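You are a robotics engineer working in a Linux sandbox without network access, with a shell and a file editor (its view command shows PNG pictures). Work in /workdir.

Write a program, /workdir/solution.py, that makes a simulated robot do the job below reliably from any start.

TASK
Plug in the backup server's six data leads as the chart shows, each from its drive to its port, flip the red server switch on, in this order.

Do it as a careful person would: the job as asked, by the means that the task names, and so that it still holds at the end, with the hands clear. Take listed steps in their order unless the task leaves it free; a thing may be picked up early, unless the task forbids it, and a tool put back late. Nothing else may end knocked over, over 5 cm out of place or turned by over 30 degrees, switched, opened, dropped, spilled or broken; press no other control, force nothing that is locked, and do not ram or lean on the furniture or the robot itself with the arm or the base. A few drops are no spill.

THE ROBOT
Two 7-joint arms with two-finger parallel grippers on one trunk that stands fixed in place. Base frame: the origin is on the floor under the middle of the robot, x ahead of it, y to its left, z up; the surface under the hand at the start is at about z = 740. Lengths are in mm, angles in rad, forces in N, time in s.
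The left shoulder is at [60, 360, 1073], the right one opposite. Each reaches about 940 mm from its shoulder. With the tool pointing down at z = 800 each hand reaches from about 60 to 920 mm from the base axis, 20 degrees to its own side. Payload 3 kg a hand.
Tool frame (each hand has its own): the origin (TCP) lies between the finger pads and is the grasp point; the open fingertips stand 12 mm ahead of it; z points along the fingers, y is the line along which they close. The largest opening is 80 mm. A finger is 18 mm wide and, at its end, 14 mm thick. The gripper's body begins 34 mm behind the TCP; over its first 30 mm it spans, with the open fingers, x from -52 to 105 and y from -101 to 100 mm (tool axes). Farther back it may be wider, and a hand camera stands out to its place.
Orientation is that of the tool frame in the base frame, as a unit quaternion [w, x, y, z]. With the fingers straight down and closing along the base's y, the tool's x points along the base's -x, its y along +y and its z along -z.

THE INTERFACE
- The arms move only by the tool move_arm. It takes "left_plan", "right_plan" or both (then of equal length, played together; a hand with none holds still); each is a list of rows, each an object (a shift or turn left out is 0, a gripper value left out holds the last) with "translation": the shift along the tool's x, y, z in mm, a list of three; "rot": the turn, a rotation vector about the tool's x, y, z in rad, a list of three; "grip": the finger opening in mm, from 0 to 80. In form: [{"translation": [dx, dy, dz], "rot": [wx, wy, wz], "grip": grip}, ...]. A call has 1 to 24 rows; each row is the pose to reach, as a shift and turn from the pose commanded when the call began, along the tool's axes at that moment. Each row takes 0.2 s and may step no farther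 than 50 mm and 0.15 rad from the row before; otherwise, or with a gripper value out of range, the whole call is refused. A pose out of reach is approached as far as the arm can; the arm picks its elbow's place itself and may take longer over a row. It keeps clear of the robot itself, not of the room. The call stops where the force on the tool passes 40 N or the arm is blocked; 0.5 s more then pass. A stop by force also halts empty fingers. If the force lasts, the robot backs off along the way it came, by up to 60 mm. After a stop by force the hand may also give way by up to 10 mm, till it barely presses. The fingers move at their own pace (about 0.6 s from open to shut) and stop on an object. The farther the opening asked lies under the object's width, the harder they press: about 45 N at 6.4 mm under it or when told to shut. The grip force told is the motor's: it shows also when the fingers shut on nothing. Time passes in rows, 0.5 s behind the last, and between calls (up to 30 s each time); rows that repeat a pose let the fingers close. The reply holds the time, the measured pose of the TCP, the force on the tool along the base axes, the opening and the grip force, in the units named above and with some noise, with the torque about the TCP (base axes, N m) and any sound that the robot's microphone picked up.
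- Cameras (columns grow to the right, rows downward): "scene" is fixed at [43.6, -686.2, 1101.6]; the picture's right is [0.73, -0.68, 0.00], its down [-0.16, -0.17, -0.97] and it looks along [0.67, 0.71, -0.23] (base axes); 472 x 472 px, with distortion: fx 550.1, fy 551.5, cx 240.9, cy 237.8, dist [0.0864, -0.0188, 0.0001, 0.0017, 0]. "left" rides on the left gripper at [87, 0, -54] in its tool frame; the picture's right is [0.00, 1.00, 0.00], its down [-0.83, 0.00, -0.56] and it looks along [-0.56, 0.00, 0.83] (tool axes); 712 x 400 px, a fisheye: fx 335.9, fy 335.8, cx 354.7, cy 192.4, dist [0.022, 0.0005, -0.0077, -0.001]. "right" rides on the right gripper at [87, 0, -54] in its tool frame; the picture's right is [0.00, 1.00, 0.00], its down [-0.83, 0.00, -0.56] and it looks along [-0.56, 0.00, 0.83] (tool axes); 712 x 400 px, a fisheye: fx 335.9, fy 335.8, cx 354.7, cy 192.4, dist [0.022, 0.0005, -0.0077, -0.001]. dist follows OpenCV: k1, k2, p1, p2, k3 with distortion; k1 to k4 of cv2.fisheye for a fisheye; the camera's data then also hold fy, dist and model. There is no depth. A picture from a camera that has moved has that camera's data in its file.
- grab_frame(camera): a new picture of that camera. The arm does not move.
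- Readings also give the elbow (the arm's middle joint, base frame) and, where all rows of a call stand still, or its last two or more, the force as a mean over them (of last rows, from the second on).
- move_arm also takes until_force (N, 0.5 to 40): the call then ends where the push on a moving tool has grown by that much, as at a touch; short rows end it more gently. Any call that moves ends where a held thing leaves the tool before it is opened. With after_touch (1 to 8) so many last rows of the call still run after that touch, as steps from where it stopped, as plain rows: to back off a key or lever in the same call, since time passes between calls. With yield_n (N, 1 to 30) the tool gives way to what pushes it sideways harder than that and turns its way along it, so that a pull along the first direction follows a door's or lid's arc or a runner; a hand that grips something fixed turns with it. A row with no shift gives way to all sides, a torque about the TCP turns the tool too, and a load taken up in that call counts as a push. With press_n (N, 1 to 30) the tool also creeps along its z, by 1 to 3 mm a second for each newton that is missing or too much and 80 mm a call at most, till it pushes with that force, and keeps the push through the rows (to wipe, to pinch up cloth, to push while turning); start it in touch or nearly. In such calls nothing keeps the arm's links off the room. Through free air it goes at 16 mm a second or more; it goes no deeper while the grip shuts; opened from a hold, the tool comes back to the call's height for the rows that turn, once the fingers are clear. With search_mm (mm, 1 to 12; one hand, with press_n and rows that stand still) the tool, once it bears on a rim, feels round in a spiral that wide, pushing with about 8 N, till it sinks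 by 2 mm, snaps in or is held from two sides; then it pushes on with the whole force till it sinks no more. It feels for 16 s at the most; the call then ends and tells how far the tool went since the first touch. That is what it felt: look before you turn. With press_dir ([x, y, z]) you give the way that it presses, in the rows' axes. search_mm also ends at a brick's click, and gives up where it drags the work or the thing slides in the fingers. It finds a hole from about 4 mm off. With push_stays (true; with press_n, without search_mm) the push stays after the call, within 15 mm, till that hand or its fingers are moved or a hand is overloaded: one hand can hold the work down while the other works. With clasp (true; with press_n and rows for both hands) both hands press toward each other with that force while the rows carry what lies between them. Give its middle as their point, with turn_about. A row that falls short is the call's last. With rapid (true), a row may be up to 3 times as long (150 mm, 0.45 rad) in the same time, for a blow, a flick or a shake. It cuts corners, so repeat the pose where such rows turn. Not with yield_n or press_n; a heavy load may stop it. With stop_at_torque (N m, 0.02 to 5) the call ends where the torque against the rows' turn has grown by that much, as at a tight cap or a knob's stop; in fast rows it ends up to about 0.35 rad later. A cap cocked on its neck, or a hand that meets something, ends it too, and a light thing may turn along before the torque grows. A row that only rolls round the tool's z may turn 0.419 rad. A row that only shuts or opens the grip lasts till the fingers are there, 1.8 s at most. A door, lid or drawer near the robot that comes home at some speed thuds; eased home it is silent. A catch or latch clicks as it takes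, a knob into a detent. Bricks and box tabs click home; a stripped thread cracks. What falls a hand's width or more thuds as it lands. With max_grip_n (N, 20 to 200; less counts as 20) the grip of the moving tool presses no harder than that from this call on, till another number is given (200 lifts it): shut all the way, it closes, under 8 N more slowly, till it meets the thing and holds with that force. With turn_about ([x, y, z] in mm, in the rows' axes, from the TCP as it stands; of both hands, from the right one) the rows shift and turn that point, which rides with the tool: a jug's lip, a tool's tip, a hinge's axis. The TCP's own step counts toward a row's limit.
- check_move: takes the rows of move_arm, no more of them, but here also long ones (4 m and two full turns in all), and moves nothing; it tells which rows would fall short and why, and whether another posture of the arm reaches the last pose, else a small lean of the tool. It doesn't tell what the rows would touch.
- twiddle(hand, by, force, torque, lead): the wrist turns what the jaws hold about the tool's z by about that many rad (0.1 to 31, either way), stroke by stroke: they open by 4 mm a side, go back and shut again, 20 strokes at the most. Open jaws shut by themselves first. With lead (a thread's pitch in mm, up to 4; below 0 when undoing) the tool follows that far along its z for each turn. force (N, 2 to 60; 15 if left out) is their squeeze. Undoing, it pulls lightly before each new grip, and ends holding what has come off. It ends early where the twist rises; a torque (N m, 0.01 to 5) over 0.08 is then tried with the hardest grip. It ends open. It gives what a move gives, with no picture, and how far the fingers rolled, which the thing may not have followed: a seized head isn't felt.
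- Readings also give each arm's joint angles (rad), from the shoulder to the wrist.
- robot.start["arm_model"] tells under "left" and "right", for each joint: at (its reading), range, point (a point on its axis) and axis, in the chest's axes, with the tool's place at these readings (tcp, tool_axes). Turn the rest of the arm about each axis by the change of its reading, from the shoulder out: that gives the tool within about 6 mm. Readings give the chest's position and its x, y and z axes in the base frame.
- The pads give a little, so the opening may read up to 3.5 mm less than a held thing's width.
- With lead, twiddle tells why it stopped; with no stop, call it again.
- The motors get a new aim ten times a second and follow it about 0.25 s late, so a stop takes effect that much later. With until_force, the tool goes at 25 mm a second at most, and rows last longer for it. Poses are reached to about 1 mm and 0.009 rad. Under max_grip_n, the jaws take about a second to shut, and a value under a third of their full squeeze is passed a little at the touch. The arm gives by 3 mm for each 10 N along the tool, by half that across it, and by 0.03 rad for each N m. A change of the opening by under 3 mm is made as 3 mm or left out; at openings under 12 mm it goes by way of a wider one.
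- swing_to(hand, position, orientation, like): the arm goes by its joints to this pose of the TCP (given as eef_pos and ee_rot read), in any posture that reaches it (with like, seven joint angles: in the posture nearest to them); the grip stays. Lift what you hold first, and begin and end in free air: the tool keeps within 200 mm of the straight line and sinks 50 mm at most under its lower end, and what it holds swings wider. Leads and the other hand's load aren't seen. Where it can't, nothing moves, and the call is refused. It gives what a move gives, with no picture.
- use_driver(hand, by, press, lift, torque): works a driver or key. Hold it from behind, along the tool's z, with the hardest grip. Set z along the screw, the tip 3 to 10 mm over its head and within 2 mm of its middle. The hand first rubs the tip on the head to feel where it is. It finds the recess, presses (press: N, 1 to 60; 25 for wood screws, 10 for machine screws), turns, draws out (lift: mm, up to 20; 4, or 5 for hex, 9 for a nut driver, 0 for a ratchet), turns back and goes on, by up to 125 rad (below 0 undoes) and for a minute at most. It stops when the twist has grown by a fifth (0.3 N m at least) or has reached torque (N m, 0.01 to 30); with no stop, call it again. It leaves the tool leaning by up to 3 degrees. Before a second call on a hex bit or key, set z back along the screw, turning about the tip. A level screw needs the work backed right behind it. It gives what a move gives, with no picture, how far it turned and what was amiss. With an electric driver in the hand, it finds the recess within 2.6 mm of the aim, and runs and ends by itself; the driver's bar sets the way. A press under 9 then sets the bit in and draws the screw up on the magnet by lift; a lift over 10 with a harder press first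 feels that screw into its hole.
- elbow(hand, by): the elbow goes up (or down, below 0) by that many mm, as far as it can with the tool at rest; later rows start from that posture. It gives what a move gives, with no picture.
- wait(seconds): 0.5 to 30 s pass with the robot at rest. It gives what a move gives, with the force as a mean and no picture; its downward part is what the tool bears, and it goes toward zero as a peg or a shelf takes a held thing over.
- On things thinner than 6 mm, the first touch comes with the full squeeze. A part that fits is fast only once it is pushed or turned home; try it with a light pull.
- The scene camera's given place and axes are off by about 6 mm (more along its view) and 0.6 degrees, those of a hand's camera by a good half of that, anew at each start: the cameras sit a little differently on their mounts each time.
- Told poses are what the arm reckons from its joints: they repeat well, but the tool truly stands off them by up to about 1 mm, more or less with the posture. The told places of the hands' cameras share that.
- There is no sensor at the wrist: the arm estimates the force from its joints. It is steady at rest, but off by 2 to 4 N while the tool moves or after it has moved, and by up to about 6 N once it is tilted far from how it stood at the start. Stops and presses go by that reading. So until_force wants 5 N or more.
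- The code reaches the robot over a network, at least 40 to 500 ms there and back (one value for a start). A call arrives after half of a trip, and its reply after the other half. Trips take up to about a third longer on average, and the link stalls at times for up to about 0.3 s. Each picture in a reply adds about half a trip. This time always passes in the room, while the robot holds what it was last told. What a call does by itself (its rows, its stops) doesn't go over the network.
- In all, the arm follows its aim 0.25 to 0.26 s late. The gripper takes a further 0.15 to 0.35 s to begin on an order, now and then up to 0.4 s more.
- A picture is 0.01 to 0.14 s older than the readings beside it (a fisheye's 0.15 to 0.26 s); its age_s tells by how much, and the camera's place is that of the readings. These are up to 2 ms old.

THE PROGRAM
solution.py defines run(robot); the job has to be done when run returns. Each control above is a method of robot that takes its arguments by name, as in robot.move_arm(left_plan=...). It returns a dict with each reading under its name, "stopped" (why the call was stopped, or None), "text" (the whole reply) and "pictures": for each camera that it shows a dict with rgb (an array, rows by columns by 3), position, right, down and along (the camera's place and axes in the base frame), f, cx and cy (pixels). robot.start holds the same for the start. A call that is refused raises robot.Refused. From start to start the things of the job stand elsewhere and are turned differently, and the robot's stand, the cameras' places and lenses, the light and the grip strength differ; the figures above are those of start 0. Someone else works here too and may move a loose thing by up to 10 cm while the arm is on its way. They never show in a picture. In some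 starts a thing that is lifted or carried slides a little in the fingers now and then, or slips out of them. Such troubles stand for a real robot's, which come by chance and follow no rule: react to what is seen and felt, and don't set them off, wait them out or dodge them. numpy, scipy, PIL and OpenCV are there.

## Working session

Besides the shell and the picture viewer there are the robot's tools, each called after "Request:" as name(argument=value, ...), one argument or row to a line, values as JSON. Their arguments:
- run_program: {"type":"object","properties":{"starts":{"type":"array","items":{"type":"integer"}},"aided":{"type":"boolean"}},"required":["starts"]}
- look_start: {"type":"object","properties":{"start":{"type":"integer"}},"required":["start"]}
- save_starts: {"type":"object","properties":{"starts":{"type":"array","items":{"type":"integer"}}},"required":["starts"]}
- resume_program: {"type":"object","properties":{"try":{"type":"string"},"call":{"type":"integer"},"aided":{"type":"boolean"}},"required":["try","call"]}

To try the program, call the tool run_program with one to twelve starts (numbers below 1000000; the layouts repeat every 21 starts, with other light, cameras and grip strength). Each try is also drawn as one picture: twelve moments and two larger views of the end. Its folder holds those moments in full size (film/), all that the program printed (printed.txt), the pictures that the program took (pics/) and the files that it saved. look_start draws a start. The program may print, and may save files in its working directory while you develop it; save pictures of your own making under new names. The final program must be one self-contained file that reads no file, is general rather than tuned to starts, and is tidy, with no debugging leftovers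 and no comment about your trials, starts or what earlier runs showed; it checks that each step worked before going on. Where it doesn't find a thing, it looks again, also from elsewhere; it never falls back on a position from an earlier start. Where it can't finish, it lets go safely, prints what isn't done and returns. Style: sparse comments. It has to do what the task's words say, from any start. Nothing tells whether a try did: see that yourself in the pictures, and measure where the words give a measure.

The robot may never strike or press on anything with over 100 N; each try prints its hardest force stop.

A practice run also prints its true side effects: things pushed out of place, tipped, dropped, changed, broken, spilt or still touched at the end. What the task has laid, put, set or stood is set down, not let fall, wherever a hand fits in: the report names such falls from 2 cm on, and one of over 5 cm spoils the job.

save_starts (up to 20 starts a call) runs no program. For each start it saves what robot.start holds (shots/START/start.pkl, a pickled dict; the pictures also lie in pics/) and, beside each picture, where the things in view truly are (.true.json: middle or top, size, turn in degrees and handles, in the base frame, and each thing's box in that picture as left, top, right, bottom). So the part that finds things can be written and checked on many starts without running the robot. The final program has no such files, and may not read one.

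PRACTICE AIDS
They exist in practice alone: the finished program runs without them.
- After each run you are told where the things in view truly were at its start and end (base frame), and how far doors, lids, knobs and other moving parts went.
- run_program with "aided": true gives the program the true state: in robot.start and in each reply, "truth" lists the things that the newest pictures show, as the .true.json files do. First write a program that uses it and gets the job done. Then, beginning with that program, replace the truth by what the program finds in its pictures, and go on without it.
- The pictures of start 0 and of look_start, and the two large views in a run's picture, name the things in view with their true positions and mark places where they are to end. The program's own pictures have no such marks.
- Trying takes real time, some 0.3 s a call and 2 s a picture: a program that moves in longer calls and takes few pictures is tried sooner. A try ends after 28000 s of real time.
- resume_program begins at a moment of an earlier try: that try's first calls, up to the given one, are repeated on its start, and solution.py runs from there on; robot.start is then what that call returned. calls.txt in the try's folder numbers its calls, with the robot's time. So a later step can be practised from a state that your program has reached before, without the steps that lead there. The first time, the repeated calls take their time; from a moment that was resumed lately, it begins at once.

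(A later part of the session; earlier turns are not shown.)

View /workdir/v/a.png

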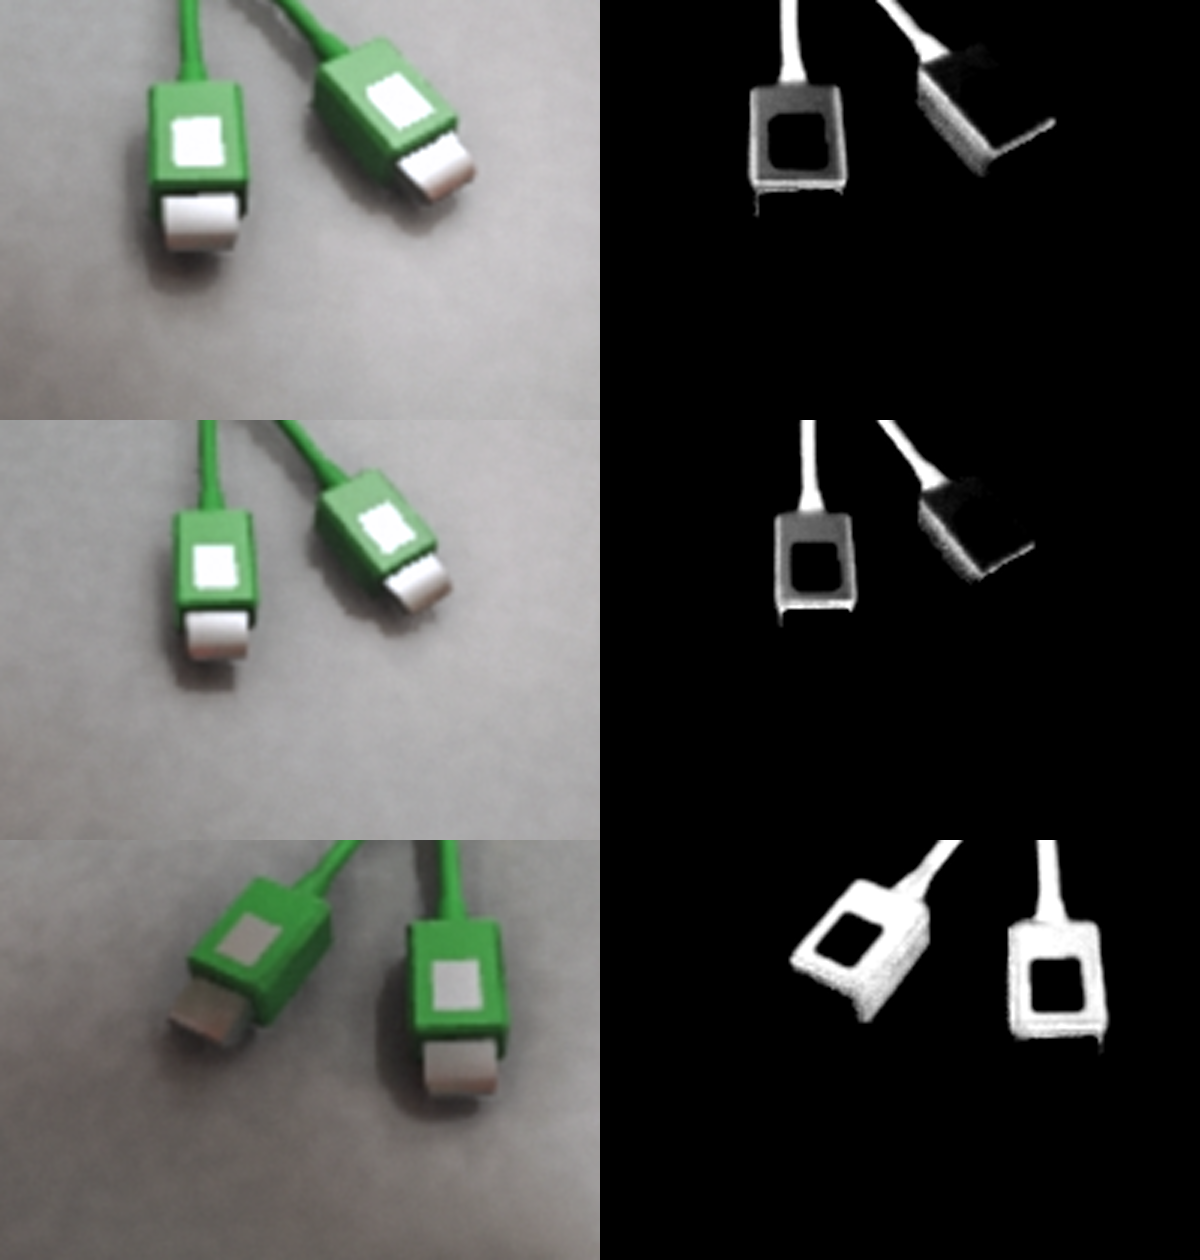

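```bash
cd /workdir; cmp solution.py dev/solution_054.py && echo same; wc -l solution.py src/*.py; ls dev runs 2>/dev/null | head -100
```

```text
same
  1639 solution.py
   347 src/a_core.py
   234 src/b_server.py
   202 src/c_plug.py
    71 src/d_room.py
   149 src/e_room.py
   596 src/f_lead.py
    36 src/z_main.py
  3274 total
dev:
ba.py
base.py
build.sh
cal.py
cams17.pkl
chartpos.py
charts.npy
ctx.sh
drag.py
ed.py
elb.py
endpics.py
endpics2.py
ex1.py
ex10.py
ex11.py
ex12.py
ex2.py
ex3.py
ex4.py
ex5.py
ex6.py
ex7.py
ex8.py
ex9.py
final.py
fitmodel.py
forced.py
full.py
k2.py
k3.py
k4.py
k5.py
k6.py
kin.py
lg.sh
lib.py
m1.py
m2.py
m3.py
m4.py
mont.py
ov.sh
prs.py
rec.py
servers.npy
show.py
solution_054.py
src_024
src_026
src_027
src_028
src_033
src_037
src_039
src_047
src_049
src_050a
src_052
src_053
src_054
srv.py
sw.py
t1.py
t10.py
t11.py
t12.py
t13.py
t14.py
t15.py
t16.py
t17.py
t18.py
t19.py
t2.py
t20.py
t21.py
t22.py
t23.py
t3.py
t30.py
t31.pk
t31.py
t32.py
t33.py
t4.py
t5.py
t6.py
t7.py
t8.py
t9.py
timeline.py
tr.py
wev.py
x0.npy
x1.py
x2.py
x3.py
```

```bash
cd /workdir; grep -n "^def \|^class \|    def " solution.py
```

```text
22:class Setback(Exception):
26:def unit(v):
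31:def turn(v):
35:def rotvec(R):
39:def wrap(angle, period=2 * np.pi):
43:def lattice(*axes):
47:def attitude(heading, lean=0.0):
52:def outward(hand, degrees=90):
57:def heading_of(R):
61:def spread_of(hand, R):
66:def bearing(hand, wrist):
71:def blend(hand, a, b, s):
79:def sample(image, uv):
87:def hue_map(rgb, colour):
94:class Frame:
97:    def __init__(self, origin, R):
100:    def __call__(self, *points):
103:    def local(self, points):
106:    def carry(self, inner):
110:    def inner(self, outer):
113:    def nudged(self, shift, spin):
117:    def yaw(self):
121:class View:
124:    def __init__(self, picture, hand=None):
135:    def correct(self, error):
140:    def cast(self):
146:    def balance(self, cast):
153:    def pixel(self, q):
165:    def project(self, points):
168:    def pixels(self):
171:    def rays(self, uv):
180:    def slope(self, points):
184:    def inside(self, uv, margin=4):
188:    def flat(self, corner, across, down, size, image=None):
195:class Arms:
198:    def __init__(self, robot):
212:    def pose(self, hand):
216:    def width(self, hand):
219:    def call(self, name, **arguments):
227:    def settle(self, *hands):
232:    def heard(self, sound, since):
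235:    def check_hold(self):
241:    def force(self, hand):
244:    def outstretched(self, hand):
248:    def reaches(self, hand, *poses):
252:    def rows(self, hand, poses):
256:    def travel(self, paths, step=45.0, grip=None, rest=0, must=True, **options):
291:    def move(self, hand, *poses, **options):
294:    def swing(self, hand, pose, **options):
311:    def shift(self, hand, by, **options):
315:    def open(self, hand, opening):
319:    def shut(self, hand):
325:    def wait(self, seconds):
329:    def look(self, hand):
333:    def tool_of(self, view):
339:    def facing(self, hand, eye, target):
369:def outlines(rectangles, count=4):
379:def whiteness(view):
383:def find_edges(view, image, frame, model, reach, ridge=False):
400:def edge_terms(view, frame, points, uv, normal):
413:def server_terms(view, image, server, reach):
420:def spot_server(views):
445:def align_server(views, server, span=15):
461:def best_pan(view, image, server):
471:def calibrate(views, server):
496:def solve(J, misfit, x, spread, tolerance):
505:def refit_server(views, server, free=1.5):
517:def chart_frame(x, y, yaw):
525:def find_chart(view, server):
549:def glyph(view, frame, middle, up, left):
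563:def read_chart(view, chart, label_views, server):
590:def silhouette(view, corners):
602:def plug_outline(view, plug, blade=False):
617:def within(corners, uv):
624:def plug_edges(view, image, plug, reach, keep=None):
643:def fit_plug(sights, start, spread, reaches=(7, 5, 4, 3, 2, 2), keep=None):
659:def contrast(view):
664:def table_map(view, colour, allowed):
680:def edge_map(view, colour):
685:def slide_plug(view, image, plug, shifts, keep=None):
695:def change_map(view, empty):
708:def lying_plugs(view, colour, allowed):
742:def cord_map(view, image, near):
747:def cord_bend(masks, plug):
757:def hanging_plug(masks, edges, near, span):
792:def gap(pose, frame, boxes):
798:def hidden(eye, places, frame, boxes):
809:def by_cord(pose, plug):
813:def opening_for(pose, plug):
818:def lands_on(pose, opening, plug):
825:def table_edge(view, side):
835:def grip_frame(wide, lean):
841:def lean_of(grip):
845:def grip_axes(R, grip):
850:def tool_for(plug, grip, heading=0.0):
857:class Room:
860:    def __init__(self, robot):
865:    def park(self, *hands):
871:    def clearance(self, pose):
876:    def inward(self, places):
880:    def off_shelf(self, p, R):
884:    def view_from(self, hand, eye, target, straight=True):
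892:    def look_over(self, server):
909:    def survey(self):
941:    def follow(self, views):
954:    def overview(self, *hands):
967:    def pinched(self, hand, side):
972:        def lift(height):
986:    def lamp_lit(self, hand):
991:    def switch_on(self):
1016:class End:
1019:    def __init__(self, server, socket):
1024:    def serve_from(self, turned):
1030:    def plug(self, height=-SEAT):
1034:    def pose(self):
1038:class Lead:
1041:    def __init__(self, room, colour, drive, port):
1059:    def done(self):
1062:    def choose_side(self, others):
1072:    def ready(self, hand, play=8.5):
1080:    def on_table(self, view):
1084:        def allowed(places):
1090:    def best_pick(self, plugs, hands=HANDS, sure=0.0):
1117:    def search(self):
1132:    def take(self, hand, pose, plug):
1144:    def home_in(self, hand, pose, plug):
1161:    def pick(self):
1176:    def draw_out(self, hand, plug):
1190:        def pull(via, height, force):
1212:    def hang_pose(self, hand):
1219:    def hoist(self, hand):
1236:    def circle(self, hand):
1241:    def hanging(self, hand):
1262:    def twist_for(self, hand, plug, bend, reluctance):
1278:    def present(self, hand):
1296:    def catch(self, hand):
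1326:    def between_fingers(self, hand, plug):
1334:    def inspect(self, hand):
1340:        def clear_of_pads(points):
1351:    def abreast(self, hand):
1354:    def come_abreast(self, must=True):
1364:    def let_hang(self, hand):
1374:    def fetch(self):
1390:    def over(self, hand, height, shift=0.0, slant=0.0):
1396:    def aside(self):
1402:    def to_drive(self):
1413:    def to_port(self):
1420:    def depth(self, hand):
1424:    def press(self, hand, rock=0.0, **options):
1437:    def port_offset(self, view):
1443:    def seat(self, hand):
1453:    def recheck(self, hand):
1464:    def insert(self, hand):
1486:    def rise(self, hand, clear, onward=0.0):
1501:    def leave(self, hand):
1509:    def unplug(self, hand):
1532:    def withdraw(self):
1548:    def set_down(self):
1562:    def shown(self, end, views):
1576:    def connect(self, others):
1606:def plug_in(room):
1626:def run(robot):
```

```bash
cd /workdir; sed -n 1,370p solution.py
```

```text
"""Plug the backup server's data leads in as its chart shows, then switch it on."""
from contextlib import contextmanager, suppress
from itertools import product

import cv2
import numpy as np
from scipy.ndimage import map_coordinates
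from scipy.optimize import linear_sum_assignment
from scipy.spatial.transform import Rotation

cv2.setNumThreads(1)

X, Y, Z = np.eye(3)
DEG = np.pi / 180
HANDS = ("left", "right")
OUT = {"left": 1, "right": -1}
OTHER = {"left": "right", "right": "left"}
TABLE = 740.0
HUES = {"red": 0, "yellow": 48, "green": 123, "blue": 221, "purple": 272}


class Setback(Exception):
    """A step did not work, and the state has to be looked at anew."""


def unit(v):
    v = np.asarray(v, float)
    return v / (np.linalg.norm(v, axis=-1, keepdims=True) + 1e-12)


def turn(v):
    return Rotation.from_rotvec(v).as_matrix()


def rotvec(R):
    return Rotation.from_matrix(R).as_rotvec()


def wrap(angle, period=2 * np.pi):
    return (angle + period / 2) % period - period / 2


def lattice(*axes):
    return np.stack(np.meshgrid(*axes), -1).reshape(-1, len(axes))


def attitude(heading, lean=0.0):
    """Fingers down, leaning toward the camera's side, which at heading 0 faces the robot."""
    return turn(Z * heading) @ turn(-Y * lean) @ np.diag([-1.0, 1.0, -1.0])


def outward(hand, degrees=90):
    """The heading that turns a hand's camera so far toward its own side."""
    return -OUT[hand] * degrees * DEG


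def heading_of(R):
    return np.arctan2(-R[0, 1], R[1, 1])


def spread_of(hand, R):
    """How far a hand's camera is turned toward its own side, in degrees, along the wrist's range."""
    return wrap(-OUT[hand] * heading_of(R) / DEG - 80, 360) + 80


def bearing(hand, wrist):
    """How far an arm is turned inward at its shoulder."""
    return np.arctan2(360 - OUT[hand] * wrist[1], wrist[0] - 60)


def blend(hand, a, b, s):
    """A pose part of the way from a to b that keeps within the wrist's range."""
    ha, hb = (outward(hand, spread_of(hand, R)) for R in (a[1], b[1]))
    Ra, Rb = turn(-Z * ha) @ a[1], turn(-Z * hb) @ b[1]
    R = turn(Z * (ha + s * (hb - ha))) @ Ra @ turn(s * rotvec(Ra.T @ Rb))
    return a[0] + s * (b[0] - a[0]), R


def sample(image, uv):
    """Values at pixel places of any shape; zero outside the picture."""
    at = [uv[..., 1], uv[..., 0]]
    if image.ndim == 2:
        return map_coordinates(image, at, order=1)
    return np.stack([map_coordinates(image[..., k], at, order=1) for k in range(image.shape[2])], -1)


def hue_map(rgb, colour):
    """How much each pixel looks like a coloured lead, from 0 to 1."""
    hsv = cv2.cvtColor(rgb.astype(np.float32) / 255, cv2.COLOR_RGB2HSV)
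    near = np.clip((30 - abs(wrap(hsv[..., 0] - HUES[colour], 360))) / 10, 0, 1)
    return near * np.clip((hsv[..., 1] - 0.25) / 0.3, 0, 1) * np.clip((hsv[..., 2] - 0.05) / 0.05, 0, 1)


class Frame:
    """A place and axes."""

    def __init__(self, origin, R):
        self.origin, self.R = np.asarray(origin, float), R

    def __call__(self, *points):
        return np.asarray(points if len(points) > 1 else points[0], float) @ self.R.T + self.origin

    def local(self, points):
        return (points - self.origin) @ self.R

    def carry(self, inner):
        """A frame that is given in this one's axes."""
        return Frame(self(inner.origin), self.R @ inner.R)

    def inner(self, outer):
        return Frame(self.local(outer.origin), self.R.T @ outer.R)

    def nudged(self, shift, spin):
        return Frame(self.origin + shift, turn(spin) @ self.R)

    @property
    def yaw(self):
        return heading_of(self.R)


class View:
    """A picture with its camera."""

    def __init__(self, picture, hand=None):
        self.rgb = np.asarray(picture["rgb"])
        self.hand = hand
        u, _, vt = np.linalg.svd(np.array([picture[k] for k in ("right", "down", "along")], float).T)
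        self.told = np.array(picture["position"], float), u @ vt
        self.pos, self.R = self.told
        self.f = np.array([picture["f"], picture.get("fy", picture["f"])])
        self.c = np.array([picture["cx"], picture["cy"]])
        self.k = np.array(picture.get("dist", np.zeros(5)), float)
        self.fisheye = picture.get("model") == "fisheye"

    def correct(self, error):
        pos, R = self.told
        self.pos, self.R = pos + R @ error[:3], R @ turn(error[3:])
        return self

    def cast(self):
        """The camera's colour cast, as the grey table shows it."""
        uv = self.project(lattice(np.arange(400, 850, 10), np.arange(-400, 400, 10), [TABLE]))
        colours = sample(self.rgb + 1.0, uv[self.inside(uv)])
        return np.median(colours / colours.mean(1, keepdims=True), 0)

    def balance(self, cast):
        """Take a colour cast out, without tinting what is burnt out."""
        plain = self.rgb / cast
        floor = np.median(plain, 2, keepdims=True) * (self.rgb > 250)
        self.rgb = np.maximum(plain, floor).clip(0, 255).round().astype(np.uint8)
        return self

    def pixel(self, q):
        k = self.k
        if self.fisheye:
            r = np.hypot(q[..., 0], q[..., 1]) + 1e-9
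            t = np.minimum(np.arctan2(r, q[..., 2]), 1.4)
            s = t * t
            gain = t * (1 + s * (k[0] + s * (k[1] + s * (k[2] + s * k[3])))) / r
            return q[..., :2] * gain[..., None] * self.f + self.c
        m = q[..., :2] / np.maximum(q[..., 2:], 1.0)
        s = np.minimum((m * m).sum(-1, keepdims=True), 1.0)
        return m * (1 + s * (k[0] + s * k[1])) * self.f + self.c

    def project(self, points):
        return self.pixel((np.asarray(points, float) - self.pos) @ self.R)

    def pixels(self):
        return np.stack(np.meshgrid(*map(np.arange, self.rgb.shape[1::-1])), -1)

    def rays(self, uv):
        """The directions in which a fisheye's pixels look."""
        m, k = (uv - self.c) / self.f, self.k
        t = d = np.linalg.norm(m, axis=-1, keepdims=True) + 1e-9
        for _ in range(4):
            s = t * t
            t = d / (1 + s * (k[0] + s * (k[1] + s * (k[2] + s * k[3]))))
        return np.concatenate([m * np.sin(t) / d, np.cos(t)], -1) @ self.R.T

    def slope(self, points):
        """Pixels moved per mm along the base axes, for each point: n x 3 x 2."""
        return (self.project(points[:, None] + 0.1 * np.eye(3)) - self.project(points)[:, None]) / 0.1

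    def inside(self, uv, margin=4):
        h, w = self.rgb.shape[:2]
        return (uv > margin).all(-1) & (uv < [w - 1 - margin, h - 1 - margin]).all(-1)

    def flat(self, corner, across, down, size, image=None):
        """The picture as it would lie on a plane."""
        cols, rows = np.meshgrid(np.arange(size[0]), np.arange(size[1]))
        uv = self.project(corner + cols[..., None] * across + rows[..., None] * down).astype(np.float32)
        return cv2.remap(self.rgb if image is None else image, uv[..., 0], uv[..., 1], cv2.INTER_LINEAR)


class Arms:
    """Moves, readings and pictures of both hands."""

    def __init__(self, robot):
        self.robot = robot
        self.read = robot.start
        self.aim = {h: self.pose(h) for h in HANDS}
        self.error = {h: np.zeros(6) for h in HANDS}
        self.gripped = {}
        self.sounds = []
        self.mount, self.cast = {}, {}
        for h in HANDS:
            view = View(robot.start["pictures"][h])
            p, R = self.pose(h)
            self.mount[h] = R.T @ (view.pos - p), R.T @ view.R
            self.cast[h] = view.cast()

    def pose(self, hand):
        w, x, y, z = self.read[hand + "_ee_rot"]
        return np.array(self.read[hand + "_eef_pos"], float), Rotation.from_quat([x, y, z, w]).as_matrix()

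    def width(self, hand):
        return self.read[hand + "_grip_width"]

    def call(self, name, **arguments):
        try:
            self.read = getattr(self.robot, name)(**arguments)
        except self.robot.Refused as why:
            raise Setback(f"{name} was refused: {why}")
        self.sounds += [line for line in self.read["text"].split("\n") if line.startswith("heard")]
        return not self.read["stopped"] and "short by" not in self.read["text"]

    def settle(self, *hands):
        """Take the measured poses as the commanded ones, as the robot does after a stop."""
        for h in hands:
            self.aim[h] = self.pose(h)

    def heard(self, sound, since):
        return any(sound in line for line in self.sounds[since:])

    def check_hold(self):
        slipped = [h for h, width in self.gripped.items() if self.width(h) < min(width - 3, 8) or self.width(h) < 1]
        self.gripped = {h: self.width(h) for h in self.gripped if self.width(h) >= 1}
        if slipped:
            raise Setback(f"the plug slipped out of the {slipped[0]} hand")

    def force(self, hand):
        return np.array(self.read[hand + "_wrist_force"], float)

    def outstretched(self, hand):
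        """Whether an elbow is so straight that only a swing bends it again."""
        return self.read[hand + "_joint angles"][3] < 0.55

    def reaches(self, hand, *poses):
        way = [blend(hand, self.aim[hand], poses[0], s) for s in (1 / 3, 2 / 3)] + list(poses)
        return "short" not in self.robot.check_move(**{hand + "_plan": self.rows(hand, way)})["text"]

    def rows(self, hand, poses):
        p0, R0 = self.aim[hand]
        return [{"translation": (R0.T @ (p - p0)).tolist(), "rot": rotvec(R0.T @ R).tolist()} for p, R in poses]

    def travel(self, paths, step=45.0, grip=None, rest=0, must=True, **options):
        """Take the hands through their lists of poses together; tells whether they arrived."""
        poses = {h: [] for h in paths}
        last = {h: self.aim[h] for h in paths}
        for goals in zip(*paths.values()):
            legs = [(h, last[h], goal) for h, goal in zip(paths, goals)]
            length = max(np.linalg.norm(b[0] - a[0]) for _, a, b in legs)
            angle = max(np.linalg.norm(rotvec(blend(*leg, s)[1].T @ blend(*leg, s + 0.01)[1]))
                        for leg in legs for s in (0, 0.5, 0.99)) * 100
            n = int(max(length / step, angle / 0.14)) + 1
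            for h, a, b in legs:
                poses[h] += [blend(h, a, b, (i + 1) / n) for i in range(n)]
                last[h] = b
        total = len(poses[h]) + rest
        size = -(-total // -(-total // 20))
        for first in range(0, total, size):
            part = {h: (poses[h] + [last[h]] * rest)[first:first + size] for h in paths}
            plans = {h + "_plan": self.rows(h, part[h]) for h in paths}
            if grip is not None:
                for plan in plans.values():
                    plan[0]["grip"] = float(grip)
            arrived = self.call("move_arm", **plans, **options)
            self.aim.update({h: part[h][-1] for h in paths})
            if not arrived:
                self.settle(*(HANDS if self.read["stopped"] else paths))
            self.check_hold()
            if not arrived:
                if must:
                    raise Setback(f"a move ended early: {self.read['stopped'] or 'out of reach'}")
                return False
            for h in paths:
                if OUT[h] * self.read[h + "_elbow"][1] > max(440, OUT[h] * self.aim[h][0][1] + 100):
                    self.call("elbow", hand=h, by=200)
        return True

    def move(self, hand, *poses, **options):
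        return self.travel({hand: list(poses)}, **options)

    def swing(self, hand, pose, **options):
        """Go through free air by the joints, to a posture with the elbow upright."""
        p, R = pose
        inward, side = bearing(hand, p - 240 * R[:, 2]), -OUT[hand] * R[1, 2]
        like = [inward, 0, 0, 2.3, side, 1.1, inward - spread_of(hand, R) * DEG - side / 2]
        x, y, z, w = Rotation.from_matrix(R).as_quat()
        try:
            arrived = self.call("swing_to", hand=hand, position=p.tolist(), orientation=[w, x, y, z], like=like)
        except Setback:
            return self.move(hand, pose, must=False, **options)
        self.aim[hand] = pose if arrived else self.pose(hand)
        self.check_hold()
        if self.read["stopped"]:
            raise Setback(f"a swing ended early: {self.read['stopped']}")
        if options or not arrived:
            self.move(hand, pose, must=False, **options)

    def shift(self, hand, by, **options):
        p, R = self.aim[hand]
        return self.move(hand, (p + by, R), **options)

    def open(self, hand, opening):
        self.gripped.pop(hand, None)
        self.move(hand, self.aim[hand], grip=opening, rest=2, must=False)

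    def shut(self, hand):
        self.move(hand, self.aim[hand], grip=0, rest=2, must=False)
        if self.width(hand) >= 1:
            self.gripped[hand] = self.width(hand)
        return self.width(hand)

    def wait(self, seconds):
        self.call("wait", seconds=seconds)
        self.check_hold()

    def look(self, hand):
        picture = self.robot.grab_frame(camera=hand)["pictures"][hand]
        return View(picture, hand).balance(self.cast[hand]).correct(self.error[hand])

    def tool_of(self, view):
        """The frame of the hand that took a picture."""
        offset, axes = self.mount[view.hand]
        R = view.told[1] @ axes.T
        return Frame(view.told[0] - R @ offset, R)

    def facing(self, hand, eye, target):
        """The hand's pose that puts its camera at the eye, looking at the target."""
        along = unit(target - eye)
        right = unit(np.cross(Z, along))
        offset, axes = self.mount[hand]
        R = np.array([right, np.cross(along, right), along]).T @ axes.T
        return eye - R @ offset, R


# The server's own axes: from the middle of the port row back to the drives, to the left, and up.
ROW = 100.0 - 40.0 * np.arange(6)
PORTS = [np.array([0.0, v, 779.7]) for v in ROW]
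DRIVES = [np.array([137.9, v, 858.0]) for v in ROW]
ROCKER = np.array([-73.5, -124.8, 783.4])
LAMP = np.array([-83.1, -97.4, 774.0])
WALL = np.array([-43.0, 147.5, 769.0])
PORT_LABELS = [(np.array([-29.0, v, 767.7]), 12.3 * X, 11.3 * Y) for v in ROW]
TOP_LABELS = [(np.array([107.4, v, 856.7]), 13.1 * X, 10.8 * Y) for v in ROW]
FRONT_LABELS = [(np.array([94.5, v, 834.4]), 13.3 * Z, 10.4 * Y) for v in ROW]
RIMS = [(slot, 6.9 * X, 3.1 * Y) for slot in PORTS + DRIVES]
SERVER_BOXES = [((-60, -150, 740), (178, 150, 770)), ((-98, -146, 740), (-52, -84, 786)),
                ((-14, -112, 740), (14, 112, 781)), ((80, -122, 740), (176, 122, 822)),
                ((93, -111, 740), (165, 111, 858))]
SURVEY_SIGHTS = np.array([((50, 250, 940), (80, 60, 820)), ((0, 60, 1000), (110, 40, 840)),
                          ((-150, 40, 860), (0, 20, 795)), ((-170, 20, 960), (40, 0, 800))])
SURVEY_RANKS = (1, 3, 2, 0)
CHART_LEAN = 22 * DEG
CHART_ROWS = 37.0 * np.arange(5, -1, -1)


def outlines(rectangles, count=4):
    """Points along the rectangles' sides, each with the way inward, the way along and the face's normal."""
```

```bash
cd /workdir; sed -n 578,1015p solution.py
```

```text
        colours.append(max(share, key=share.get) if max(share.values()) > 0.4 else "white")
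    return list(zip(colours, *columns)) if len(set(colours)) == 6 else None


# A plug's own axes: from the middle of its body along its width, its thickness, and toward its tip.
SIGNS = np.array([[a, b, c] for a in (-1, 1) for b in (-1, 1) for c in (-1, 1)])
BODY = np.vstack([SIGNS * half for half in ([8.4, 4.7, 10.7], [7.2, 5.95, 10.7], [7.2, 4.7, 11.9])])
BLADE = np.vstack([SIGNS * [6, 2.25, 3.5] + 15.5 * Z, SIGNS[1::2] * [5.1, 1.3, 20.9]])
TAIL = ((-14, 3.3), (-17, 2.8), (-22, 2.0), (-26, 2.0))
TIP, SEAT = 21.0, 8.0


def silhouette(view, corners):
    """Points along a convex part's outline in a picture, with the outward normals there."""
    uv = view.project(corners).astype(np.float32)
    ring = cv2.convexHull(uv, returnPoints=False)[:, 0]
    points, normals = [], []
    for a, b in zip(ring, np.roll(ring, -1)):
        count = int(np.linalg.norm(corners[b] - corners[a]) / 2)
        points += [corners[a] + (k + 0.5) / count * (corners[b] - corners[a]) for k in range(count)]
        normals += [(uv[b] - uv[a])[::-1] * [1, -1]] * count
    return np.array(points), unit(normals)


def plug_outline(view, plug, blade=False):
    """The outline of a plug's body and tail, and of its blade if asked."""
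    across = unit(np.cross(plug.R[:, 2], plug.origin - view.pos))
    sideways = unit(view.project(plug.origin + across) - view.project(plug.origin))
    tail = np.array([plug(along * Z) + sign * radius * across for along, radius in TAIL for sign in (1, -1)])
    root = np.array([plug(along * Z) + sign * 4.5 * across for along in (-12, -30) for sign in (1, -1)])
    parts = [(*silhouette(view, plug(BODY)), (root, plug(BLADE))),
             (tail, np.array([sideways, -sideways] * len(TAIL)), (plug(BODY),))]
    if blade:
        parts.append((*silhouette(view, plug(BLADE)), (plug(BODY),)))
    shown = [~np.any([within(view.project(other), view.project(points) + 1.5 * normals) for other in others], 0)
             for points, normals, others in parts]
    return [np.vstack([part[k][keep] for part, keep in zip(parts, shown)]) for k in (0, 1)]


def within(corners, uv):
    """Which pixels lie in the corners' convex hull."""
    hull = cv2.convexHull(corners.astype(np.float32))[:, 0]
    normals = (np.roll(hull, -1, 0) - hull)[:, ::-1] * [1, -1]
    return (((uv[:, None] - hull) * normals).sum(-1) <= 0).all(1)


def plug_edges(view, image, plug, reach, keep=None):
    """The outline's points, where their edges lie in the image, the normals and the edges' strengths."""
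    points, normals = plug_outline(view, plug, image.ndim == 3)
    if keep:
        shown = keep(points)
        points, normals = points[shown], normals[shown]
    uv = view.project(points)
    steps = np.arange(-reach - 1.5, reach + 1.51, 0.5)
    cut = sample(image, uv[:, None] + steps[:, None] * normals[:, None])
    drop = (cut[:, :-6] + cut[:, 1:-5] + cut[:, 2:-4] - cut[:, 4:-2] - cut[:, 5:-1] - cut[:, 6:]) / 3
    if drop.ndim == 3:
        drop = np.linalg.norm(drop, axis=2)
    steps = steps[3:-3]
    best = (drop * (1 - 0.3 * (steps / reach) ** 2)).argmax(1)
    near = np.maximum(drop, 0) ** 2 * (abs(steps - steps[best][:, None]) <= 1) + 1e-12
    offset = (near * steps).sum(1) / near.sum(1)
    return points, uv + offset[:, None] * normals, normals, drop[range(len(best)), best] * view.inside(uv)


def fit_plug(sights, start, spread, reaches=(7, 5, 4, 3, 2, 2), keep=None):
    """Fit a plug to (view, image) pairs; also tells, for each, the share of the outline that is seen there."""
    basis, x = np.kron(np.eye(2), start.R), np.zeros(6)
    for reach in reaches:
        plug = start.nudged(*(basis @ x).reshape(2, 3))
        slopes, misfits, shares = [], [], []
        for view, image in sights:
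            points, uv, normals, strength = plug_edges(view, image, plug, reach, keep)
            misfit, J, _ = edge_terms(view, plug, points, uv, normals)
            slopes.append(J[strength > 0.25] @ basis)
            misfits.append(misfit[strength > 0.25])
            shares.append(np.mean(np.clip(2 * strength, 0, 1) / (1 + (misfit / 1.2) ** 4)))
        x = x + solve(np.vstack(slopes), np.concatenate(misfits), x, np.array(spread), reach / 3)
    return start.nudged(*(basis @ x).reshape(2, 3)), np.array(shares)


def contrast(view):
    """The picture scaled so that any plain edge counts as one."""
    return cv2.GaussianBlur(np.sqrt(view.rgb.astype(np.float32)), (0, 0), 0.7) / 2


def table_map(view, colour, allowed):
    """How much each pixel looks like a lead of this colour lying on the table."""
    if colour != "white":
        return hue_map(view.rgb, colour)
    rgb, pixels = cv2.GaussianBlur(view.rgb, (0, 0), 0.7), view.pixels()
    pale, rays = rgb.min(2), view.rays(pixels[::4, ::4])
    free = allowed(view.pos + rays * (TABLE - view.pos[2]) / np.minimum(rays[..., 2:], -0.01))
    grey = pale > np.maximum(0.6 * rgb.max(2), 12)

    # What cannot be table is made black and white by turns, which leaves the median alone.
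    table = np.where(grey & free[pixels[..., 1] // 4, pixels[..., 0] // 4], pale, 255 * (pixels.sum(-1) % 2))
    rise = np.log((pale + 8.0) / (cv2.medianBlur(table.astype(np.uint8), 81) + 8.0)).astype(np.float32)
    top = np.maximum(cv2.dilate(rise, np.ones((5, 5))), 0.2)
    return np.clip(2 * rise / top - 0.4, 0, 1) * grey


def edge_map(view, colour):
    """Planes in which a plug's outline shows against any background."""
    return contrast(view) if colour == "white" else np.dstack([contrast(view), 0.7 * hue_map(view.rgb, colour)])


def slide_plug(view, image, plug, shifts, keep=None):
    """The plug moved by that of the shifts which lays its outline best on the edges."""
    points, normals = plug_outline(view, plug, True)
    shown = keep(points) if keep else slice(None)
    uv, normals = view.project(points[shown] + shifts[:, None]), normals[shown]
    drop = sample(image, uv - normals) - sample(image, uv + normals)
    score = np.sqrt(np.minimum(np.linalg.norm(drop, axis=-1), 1.5)) + 2 * drop[..., 3:].sum(-1)
    return plug.nudged(shifts[(score.mean(1) - 0.01 * abs(shifts @ plug.R[:, 2])).argmax()], 0 * Z)


def change_map(view, empty):
    """How much each pixel differs from a picture of the same place without the plug."""
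    uv = empty.project(view.pos + 500 * view.rays(view.pixels())).astype(np.float32)
    now, then = (cv2.GaussianBlur(v.rgb.astype(np.float32), (0, 0), 0.8) + 5 for v in (view, empty))
    then = cv2.remap(then, uv[..., 0], uv[..., 1], cv2.INTER_LINEAR, borderMode=cv2.BORDER_REPLICATE)
    then *= np.median(now / then, (0, 1))
    box = np.ones((3, 3))
    sure = np.maximum(now - cv2.dilate(then, box), cv2.erode(then, box) - now).max(2)
    change = np.linalg.norm(now - then, axis=2)
    level = np.maximum(cv2.dilate(change, np.ones((4, 4))), 14)
    return np.clip(2 * change / level - 0.5, 0, 1) * np.clip(cv2.dilate(cv2.blur(sure, (3, 3)), box) / 4 - 1, 0, 1)


def lying_plugs(view, colour, allowed):
    """The plugs of a colour on the table, best first, as (share of the outline seen, frame)."""
    image = table_map(view, colour, allowed)
    corner, size, pitch = np.array([1000.0, 760.0, TABLE + 10]), (760, 370), 2.0
    flat = view.flat(corner, -pitch * Y, -pitch * X, size, image)
    cols, rows = np.meshgrid(np.arange(-21, 22), np.arange(-21, 22))
    turns = np.arange(0, 360, 15) * DEG
    scores = []
    for yaw in turns:
        a, w, _ = np.moveaxis(np.stack([-pitch * rows, -pitch * cols, 0 * rows], -1) @ turn(Z * yaw), -1, 0)
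        body = (abs(a) < 10.5) & (abs(w) < 7)
        ring = (abs(w) > 13) & (abs(w) < 19) & (abs(a) < 20) | (a > 27) & (a < 34) & (abs(w) < 14)
        tail = (a < -15) & (a > -34) & (abs(w) < 2.5)
        bank = (a < -20) & (a > -34) & (abs(w) > 7) & (abs(w) < 13)
        fat, thin = (cv2.filter2D(flat, -1, (on / on.sum() - off / off.sum()).astype(np.float32))
                     for on, off in ((body, ring), (tail, bank)))
        scores.append(np.maximum(fat, 0) * np.clip(thin + 0.3, 0, 1))
    cols, rows = np.meshgrid(*map(np.arange, size))
    places = corner - pitch * (rows[..., None] * X + cols[..., None] * Y)
    score, found = np.max(scores, 0) * allowed(places), []
    for _ in range(5):
        at = np.unravel_index(score.argmax(), score.shape)
        if score[at] < 0.2:
            break
        axis = turn(Z * turns[np.argmax([s[at] for s in scores])]) @ X
        start = Frame(places[at] - 4 * Z, np.array([np.cross(Z, axis), Z, axis]).T)
        scale = view.f[0] / np.linalg.norm(start.origin - view.pos)
        reaches = [max(2, round(mm * scale)) for mm in (5, 4, 3, 2, 1)]
        plug, shares = fit_plug([(view, image)], start, [5, 0.7, 5, 0.03, 0.3, 0.03], reaches)
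        found.append((np.sqrt(score[at] * shares[0]), plug))
        score[np.linalg.norm(places - places[at], axis=2) < 20] = 0
    return sorted(found, key=lambda f: -f[0])


def cord_map(view, image, near):
    scale = view.f[0] / np.linalg.norm(near - view.pos)
    return cv2.GaussianBlur(image, (0, 0), 1.5 * scale) - cv2.GaussianBlur(image, (0, 0), 6 * scale)


def cord_bend(masks, plug):
    """How the cord stands off the hanging plug's axis at the height of the gripper's body."""
    grid = lattice(*[np.arange(-15, 15.1, 1.5)] * 2, [0]) @ plug.R.T
    bends = grid + 66 * (Z - plug.R[:, 2] * plug.R[2, 2])
    s = np.linspace(0.3, 1.15, 10)[:, None, None]
    cords = plug.origin - (20 + 58 * s) * plug.R[:, 2] + s ** 1.6 * bends
    score = np.mean([sample(cord_map(view, image, plug.origin), view.project(cords)) for view, image in masks], (0, 1))
    return bends[(score - 0.003 * np.linalg.norm(grid, axis=1)).argmax()]


def hanging_plug(masks, edges, near, span):
    """The plug that hangs about there, and the shares of its outline seen in each picture."""
    places = near + lattice(*[np.arange(-s, s + 1, 3.0) for s in span])
    cords, vote = [cord_map(*mask, near) for mask in masks], 0
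    for view, image in masks:
        scale = view.f[0] / np.linalg.norm(near - view.pos)
        small, wide, large = (cv2.blur(image, (int(a * scale), int(b * scale)))
                              for a, b in ((13, 22), (40, 22), (30, 60)))
        vote = vote + sample(small - 0.6 * wide - 0.6 * large, view.project(places))
    axes = unit(lattice(*[np.arange(-1.2, 1.21, 0.08)] * 2, [-1]))
    starts = []
    for _ in range(6):
        at = vote.argmax()
        tails = places[at] - axes[:, None] * np.array([20, 27, 34])[:, None]
        cord = sum(sample(c, view.project(tails)).mean(1) for (view, _), c in zip(masks, cords))
        starts.append((vote[at] + 1.5 * cord.max(), places[at], axes[cord.argmax()]))
        vote[np.linalg.norm(places - places[at], axis=1) < 15] = -np.inf
    spread, fits = [10, 10, 10, 0.3, 0.3, 0.5], []
    for _, place, axis in sorted(starts, key=lambda s: -s[0])[:2]:
        width = unit(np.cross(Y, axis))
        R = np.array([width, np.cross(axis, width), axis]).T
        for twist in np.arange(0, 180, 22.5) * DEG:
            rough, _ = fit_plug(masks, Frame(place, R @ turn(Z * twist)), spread[:5] + [0.05], (7, 5, 4))
            fits.append(fit_plug(edges, rough, spread, (4, 3, 2, 2)))
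    return fit_plug(edges, max(fits, key=lambda f: f[1].sum())[0], spread, (3, 2, 2, 2))


HAND_BOXES = [((-9, -30, -34), (9, 30, 12)), ((-20, -101, -100), (20, 101, -34)), ((-53, -21, -89), (-25, 21, -47)),
              ((77, -21, -79), (109, 21, -47)), ((-55, -55, -320), (55, 55, -100))]
HAND_POINTS = np.vstack([lattice(*[np.linspace(a, b, (b - a) // 10 + 2) for a, b in zip(*box)]) for box in HAND_BOXES])
FINGER_BOXES = [((-12, -80, -60), (12, 80, 14))]
CHART_BOXES = [((0, -215, -120), (20, 215, 280))]
LEAN = 48 * DEG


def gap(pose, frame, boxes):
    """How far a hand in this pose stays from the boxes."""
    points = frame.local(Frame(*pose)(HAND_POINTS))
    return min(np.linalg.norm(points - np.clip(points, low, high), axis=1).min() for low, high in boxes)


def hidden(eye, places, frame, boxes):
    """Which places lie in or behind the boxes."""
    eye = frame.local(eye)
    rays = frame.local(places) - eye + 1e-6
    covered = False
    for low, high in boxes:
        a, b = (low - eye - 3) / rays, (high - eye + 3) / rays
        covered = covered | (np.minimum(a, b).max(-1).clip(0) < np.maximum(a, b).min(-1).clip(None, 1))
    return covered


def by_cord(pose, plug):
    return plug.local(Frame(*pose)(9 * Z))[2] < -20


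def opening_for(pose, plug):
    """How wide the fingers open to take a lying plug, by its cord or by its body."""
    return (15 if by_cord(pose, plug) else 25) + 14 * abs(pose[1][:, 1] @ plug.R[:, 2])


def lands_on(pose, opening, plug):
    """Whether a fingertip would come down on a lying plug."""
    tips = lattice([-9, 0, 9], np.outer([-1, 1], opening / 2 + np.array([0, 7, 14])).ravel(), [9])
    across, _, along = plug.local(Frame(*pose)(tips)).T
    return ((abs(across) < 9.5) & (along > -13) & (along < TIP)).any()


def table_edge(view, side):
    """How far the table reaches to one side: up to where its strips stop looking alike."""
    strips = np.median(view.flat(np.array([950.0, 380 * side, TABLE]), 4 * side * Y, -4 * X, (100, 150)), 0)
    for i in range(8, 92):
        inner, outer = np.median(strips[i - 8:i], 0), np.median(strips[i:i + 8], 0)
        if np.linalg.norm(outer - inner) > 0.22 * np.linalg.norm(inner):
            break
    return side * (392.0 + 4 * i)


def grip_frame(wide, lean):
    """Where a plug sits in the tool's frame when it is gripped by its width, or else by its thickness."""
    axis, near = np.array([np.sin(lean), 0, np.cos(lean)]), np.array([np.cos(lean), 0, -np.sin(lean)])
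    return Frame(7.5 * axis - 5 * near, np.array([Y, -near, axis] if wide else [near, Y, axis]).T)


def lean_of(grip):
    return np.arctan2(grip.R[0, 2], grip.R[2, 2])


def grip_axes(R, grip):
    """For a tool with these axes: the ways from its plug toward the camera, across the fingers, and toward the tip."""
    return (R @ turn(Y * lean_of(grip))).T


def tool_for(plug, grip, heading=0.0):
    """The hand's pose that has a plug in this grip; of the two, the one nearer to the heading."""
    both = [plug.R @ np.diag([s, s, 1]) @ grip.R.T for s in (1, -1)]
    R = min(both, key=lambda R: abs(wrap(heading_of(R) - heading)))
    return plug.origin - R @ grip.origin, R


class Room:
    """The robot with what it knows of the server and the chart."""

    def __init__(self, robot):
        self.arms = Arms(robot)
        self.server = self.chart = self.edges = None
        self.ends = []

    def park(self, *hands):
        """Take empty hands up to their own sides, with the elbows upright."""
        for hand in hands:
            y = np.clip(OUT[hand] * self.server.origin[1] + 350, 350, 460) if self.server else 350
            self.arms.swing(hand, (np.array([470.0, y * OUT[hand], 1070.0]), attitude(0, -8 * DEG)))

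    def clearance(self, pose):
        plugs = [(end.socket - [9, 7, 0], end.socket + [9, 7, 40]) for end in self.ends if end.seated]
        to_shelf = 30 + self.inward(Frame(*pose)(HAND_POINTS)).min()
        return min(gap(pose, self.server, SERVER_BOXES + plugs), gap(pose, self.chart, CHART_BOXES), to_shelf)

    def inward(self, places):
        """How far places lie within the table's side edges."""
        return np.minimum(self.edges[0] - places[..., 1], places[..., 1] - self.edges[1])

    def off_shelf(self, p, R):
        """The pose, moved in as far as is needed to have the whole hand over the table."""
        return p - np.sign(p[1]) * max(10 - self.inward(Frame(p, R)(HAND_POINTS)).min(), 0) * Y, R

    def view_from(self, hand, eye, target, straight=True):
        pose = self.arms.facing(hand, eye, target)
        if straight:
            self.arms.move(hand, pose, rest=2, must=False)
        else:
            self.arms.swing(hand, pose, rest=0)
        return self.arms.look(hand)

    def look_over(self, server):
        """Pictures of the labels and of the chart from both hands, and the best fit of server and cameras to them."""
        views, boards = [], []
        for hand in HANDS:
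            mirror = np.array([1, OUT[hand], 1])
            for sight in SURVEY_SIGHTS:
                views.append(self.view_from(hand, *server(sight * mirror)))
                if len(views) < 3:
                    server = align_server(views, server)
            boards.append(self.view_from(hand, *server(mirror * [(-110, 70, 1020), (300, 70, 975)])))
            self.park(hand)
        server = align_server(views, server, 5)

        # The labels repeat, so the rough place may be off along their row.
        fits = [calibrate(views, server.nudged(off * server.R[:, 1], 0 * Z)) for off in (0, -20, 20, -40, 40)]
        return views, boards, max(fits, key=lambda fit: sum(fit[0]))

    def survey(self):
        """Find the server and the chart, calibrate the cameras on the labels, and read the chart."""
        arms = self.arms
        server = spot_server([arms.look(h) for h in HANDS])
        self.park(*HANDS)
        self.edges = [table_edge(arms.look(h), OUT[h]) for h in HANDS]
        for hand, y in (("left", 100), ("right", -150), ("right", 0)):
            if server is None:
                server = spot_server([self.view_from(hand, np.array([430, y, 1120]), np.array([600, y, TABLE]))])
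                self.park(hand)
        if server is None:
            raise Setback("the server was not found")
        for enough in (105, 105, 50):
            views, boards, (counts, server, errors) = self.look_over(server)
            if min(counts) > enough:
                break
            server = spot_server(views[3::4]) or server
        else:
            raise Setback("the server's labels were not found")
        self.server, arms.error = server, errors
        labels = [view.correct(errors[view.hand]) for view in views[2:4] + views[6:]]
        for hand in HANDS * 2:
            view = boards.pop(0).correct(arms.error[hand])
            self.chart = find_chart(view, self.server) or self.chart
            rows = self.chart and read_chart(view, self.chart, labels, self.server)
            if rows:
                return rows
            middle = self.chart(0, 0, 125) if self.chart else self.server(300, 200 * OUT[hand], 975)
            boards.append(self.view_from(hand, middle + [-390, 0, 70], middle))
            self.park(hand)
        raise Setback("the chart could not be read")

    def follow(self, views):
        """Keep up with the server, which a taut lead can drag along."""
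        server, count = refit_server(views, self.server, 5)
        for rough in (self.server, spot_server(views) or self.server):
            other, more = refit_server(views, align_server(views, rough), 5)
            if more > 1.3 * count + 15:
                server, count = other, more
        if count < 50:
            raise Setback("the server is no longer seen in its place")
        server.origin[2] = self.server.origin[2]
        if np.linalg.norm(server(*PORTS, *DRIVES) - self.server(*PORTS, *DRIVES), axis=1).max() > 5:
            self.server.origin, self.server.R = server.origin, server.R

    def overview(self, *hands):
        """Pictures that between them show every socket."""
        views = []
        for hand in hands:
            o = OUT[hand]
            for eye, target in (((-170, 70 * o, 920), (30, 40 * o, 810)), ((-110, 190 * o, 980), (60, 40 * o, 820)),
                                ((-70, 90 * o, 1060), (110, 50 * o, 850))):
                views.append(self.view_from(hand, *self.server(eye, target)))
            self.park(hand)
        self.follow(views)
        return views

    @contextmanager
    def pinched(self, hand, side):
        """Pinch a side wall of the server's case; gives a function that raises its front by so much."""
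        arms, R = self.arms, attitude(self.server.yaw + np.pi)
        p = self.server(WALL * [1, side, 1]) + 12 * Z

        def lift(height):
            pose = p + self.server.R @ [0.2 * height, 0, height], R @ turn(-Y * 0.2 * height * DEG)
            arms.move(hand, pose, step=2, rest=2, must=False)

        arms.swing(hand, (p + 240 * Z, R), grip=12)
        arms.move(hand, (p + 20 * Z, R), step=35, rest=1)
        arms.move(hand, (p, R), step=3, until_force=8, must=False)
        arms.move(hand, arms.aim[hand], grip=0, rest=2)
        try:
            yield lift
        finally:
            lift(-4)
            arms.open(hand, 12)

    def lamp_lit(self, hand):
        view = self.arms.look(hand)
        lamp, housing = sample(view.rgb[..., 1].astype(float), view.project(self.server(LAMP, LAMP + 9 * Y)))
        return lamp > housing + 80

    def switch_on(self):
        """Press the rocker's raised end with the fingertips' edge; tells whether the server came on."""
        arms, hand, R = self.arms, "right", attitude(self.server.yaw, 15 * DEG)
        on, since = False, len(arms.sounds)
        for back, force in ((0, 15), (1.5, 25), (-1.5, 35)):
            touch = self.server(ROCKER + back * X) - 12 * R[:, 2] - 9 * R[:, 0]
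            with suppress(Setback):
                arms.move(hand, (touch + 90 * Z + 40 * R[:, 0], R), (touch + 4 * Z, R), step=25, grip=0, rest=2)
                arms.move(hand, (touch - (5 + force / 4) * Z, R), step=2, rest=2, until_force=force, must=False)
            arms.move(hand, (touch + 60 * Z, R), step=15, rest=2, must=False)
            on = self.lamp_lit(hand)
            if on:
                break
        self.park(hand)
        return on or arms.heard("click", since)


PROBES = np.array([(0, 0), (3, 0), (-3, 0), (6.5, 0), (-6.5, 0), (0, 1), (0, -1)])
# Ways to take a lying plug: a place along it with its cost, and the hand's roll, skew and lean.
PICK_PLACES = ((0, 0), (12, 9), (-12, 9), (-28, 17), (-38, 22), (-55, 40))
PICK_TURNS = [(-4, 0, 0), (4, 0, 0), *product([0], (0, -22, 22, -45, 45), (0, -25))]
PICK_WAYS = [(*place, *turns) for place, turns in product(PICK_PLACES, PICK_TURNS)
             if place[0] < -30 or abs(turns[1]) < 30]
```

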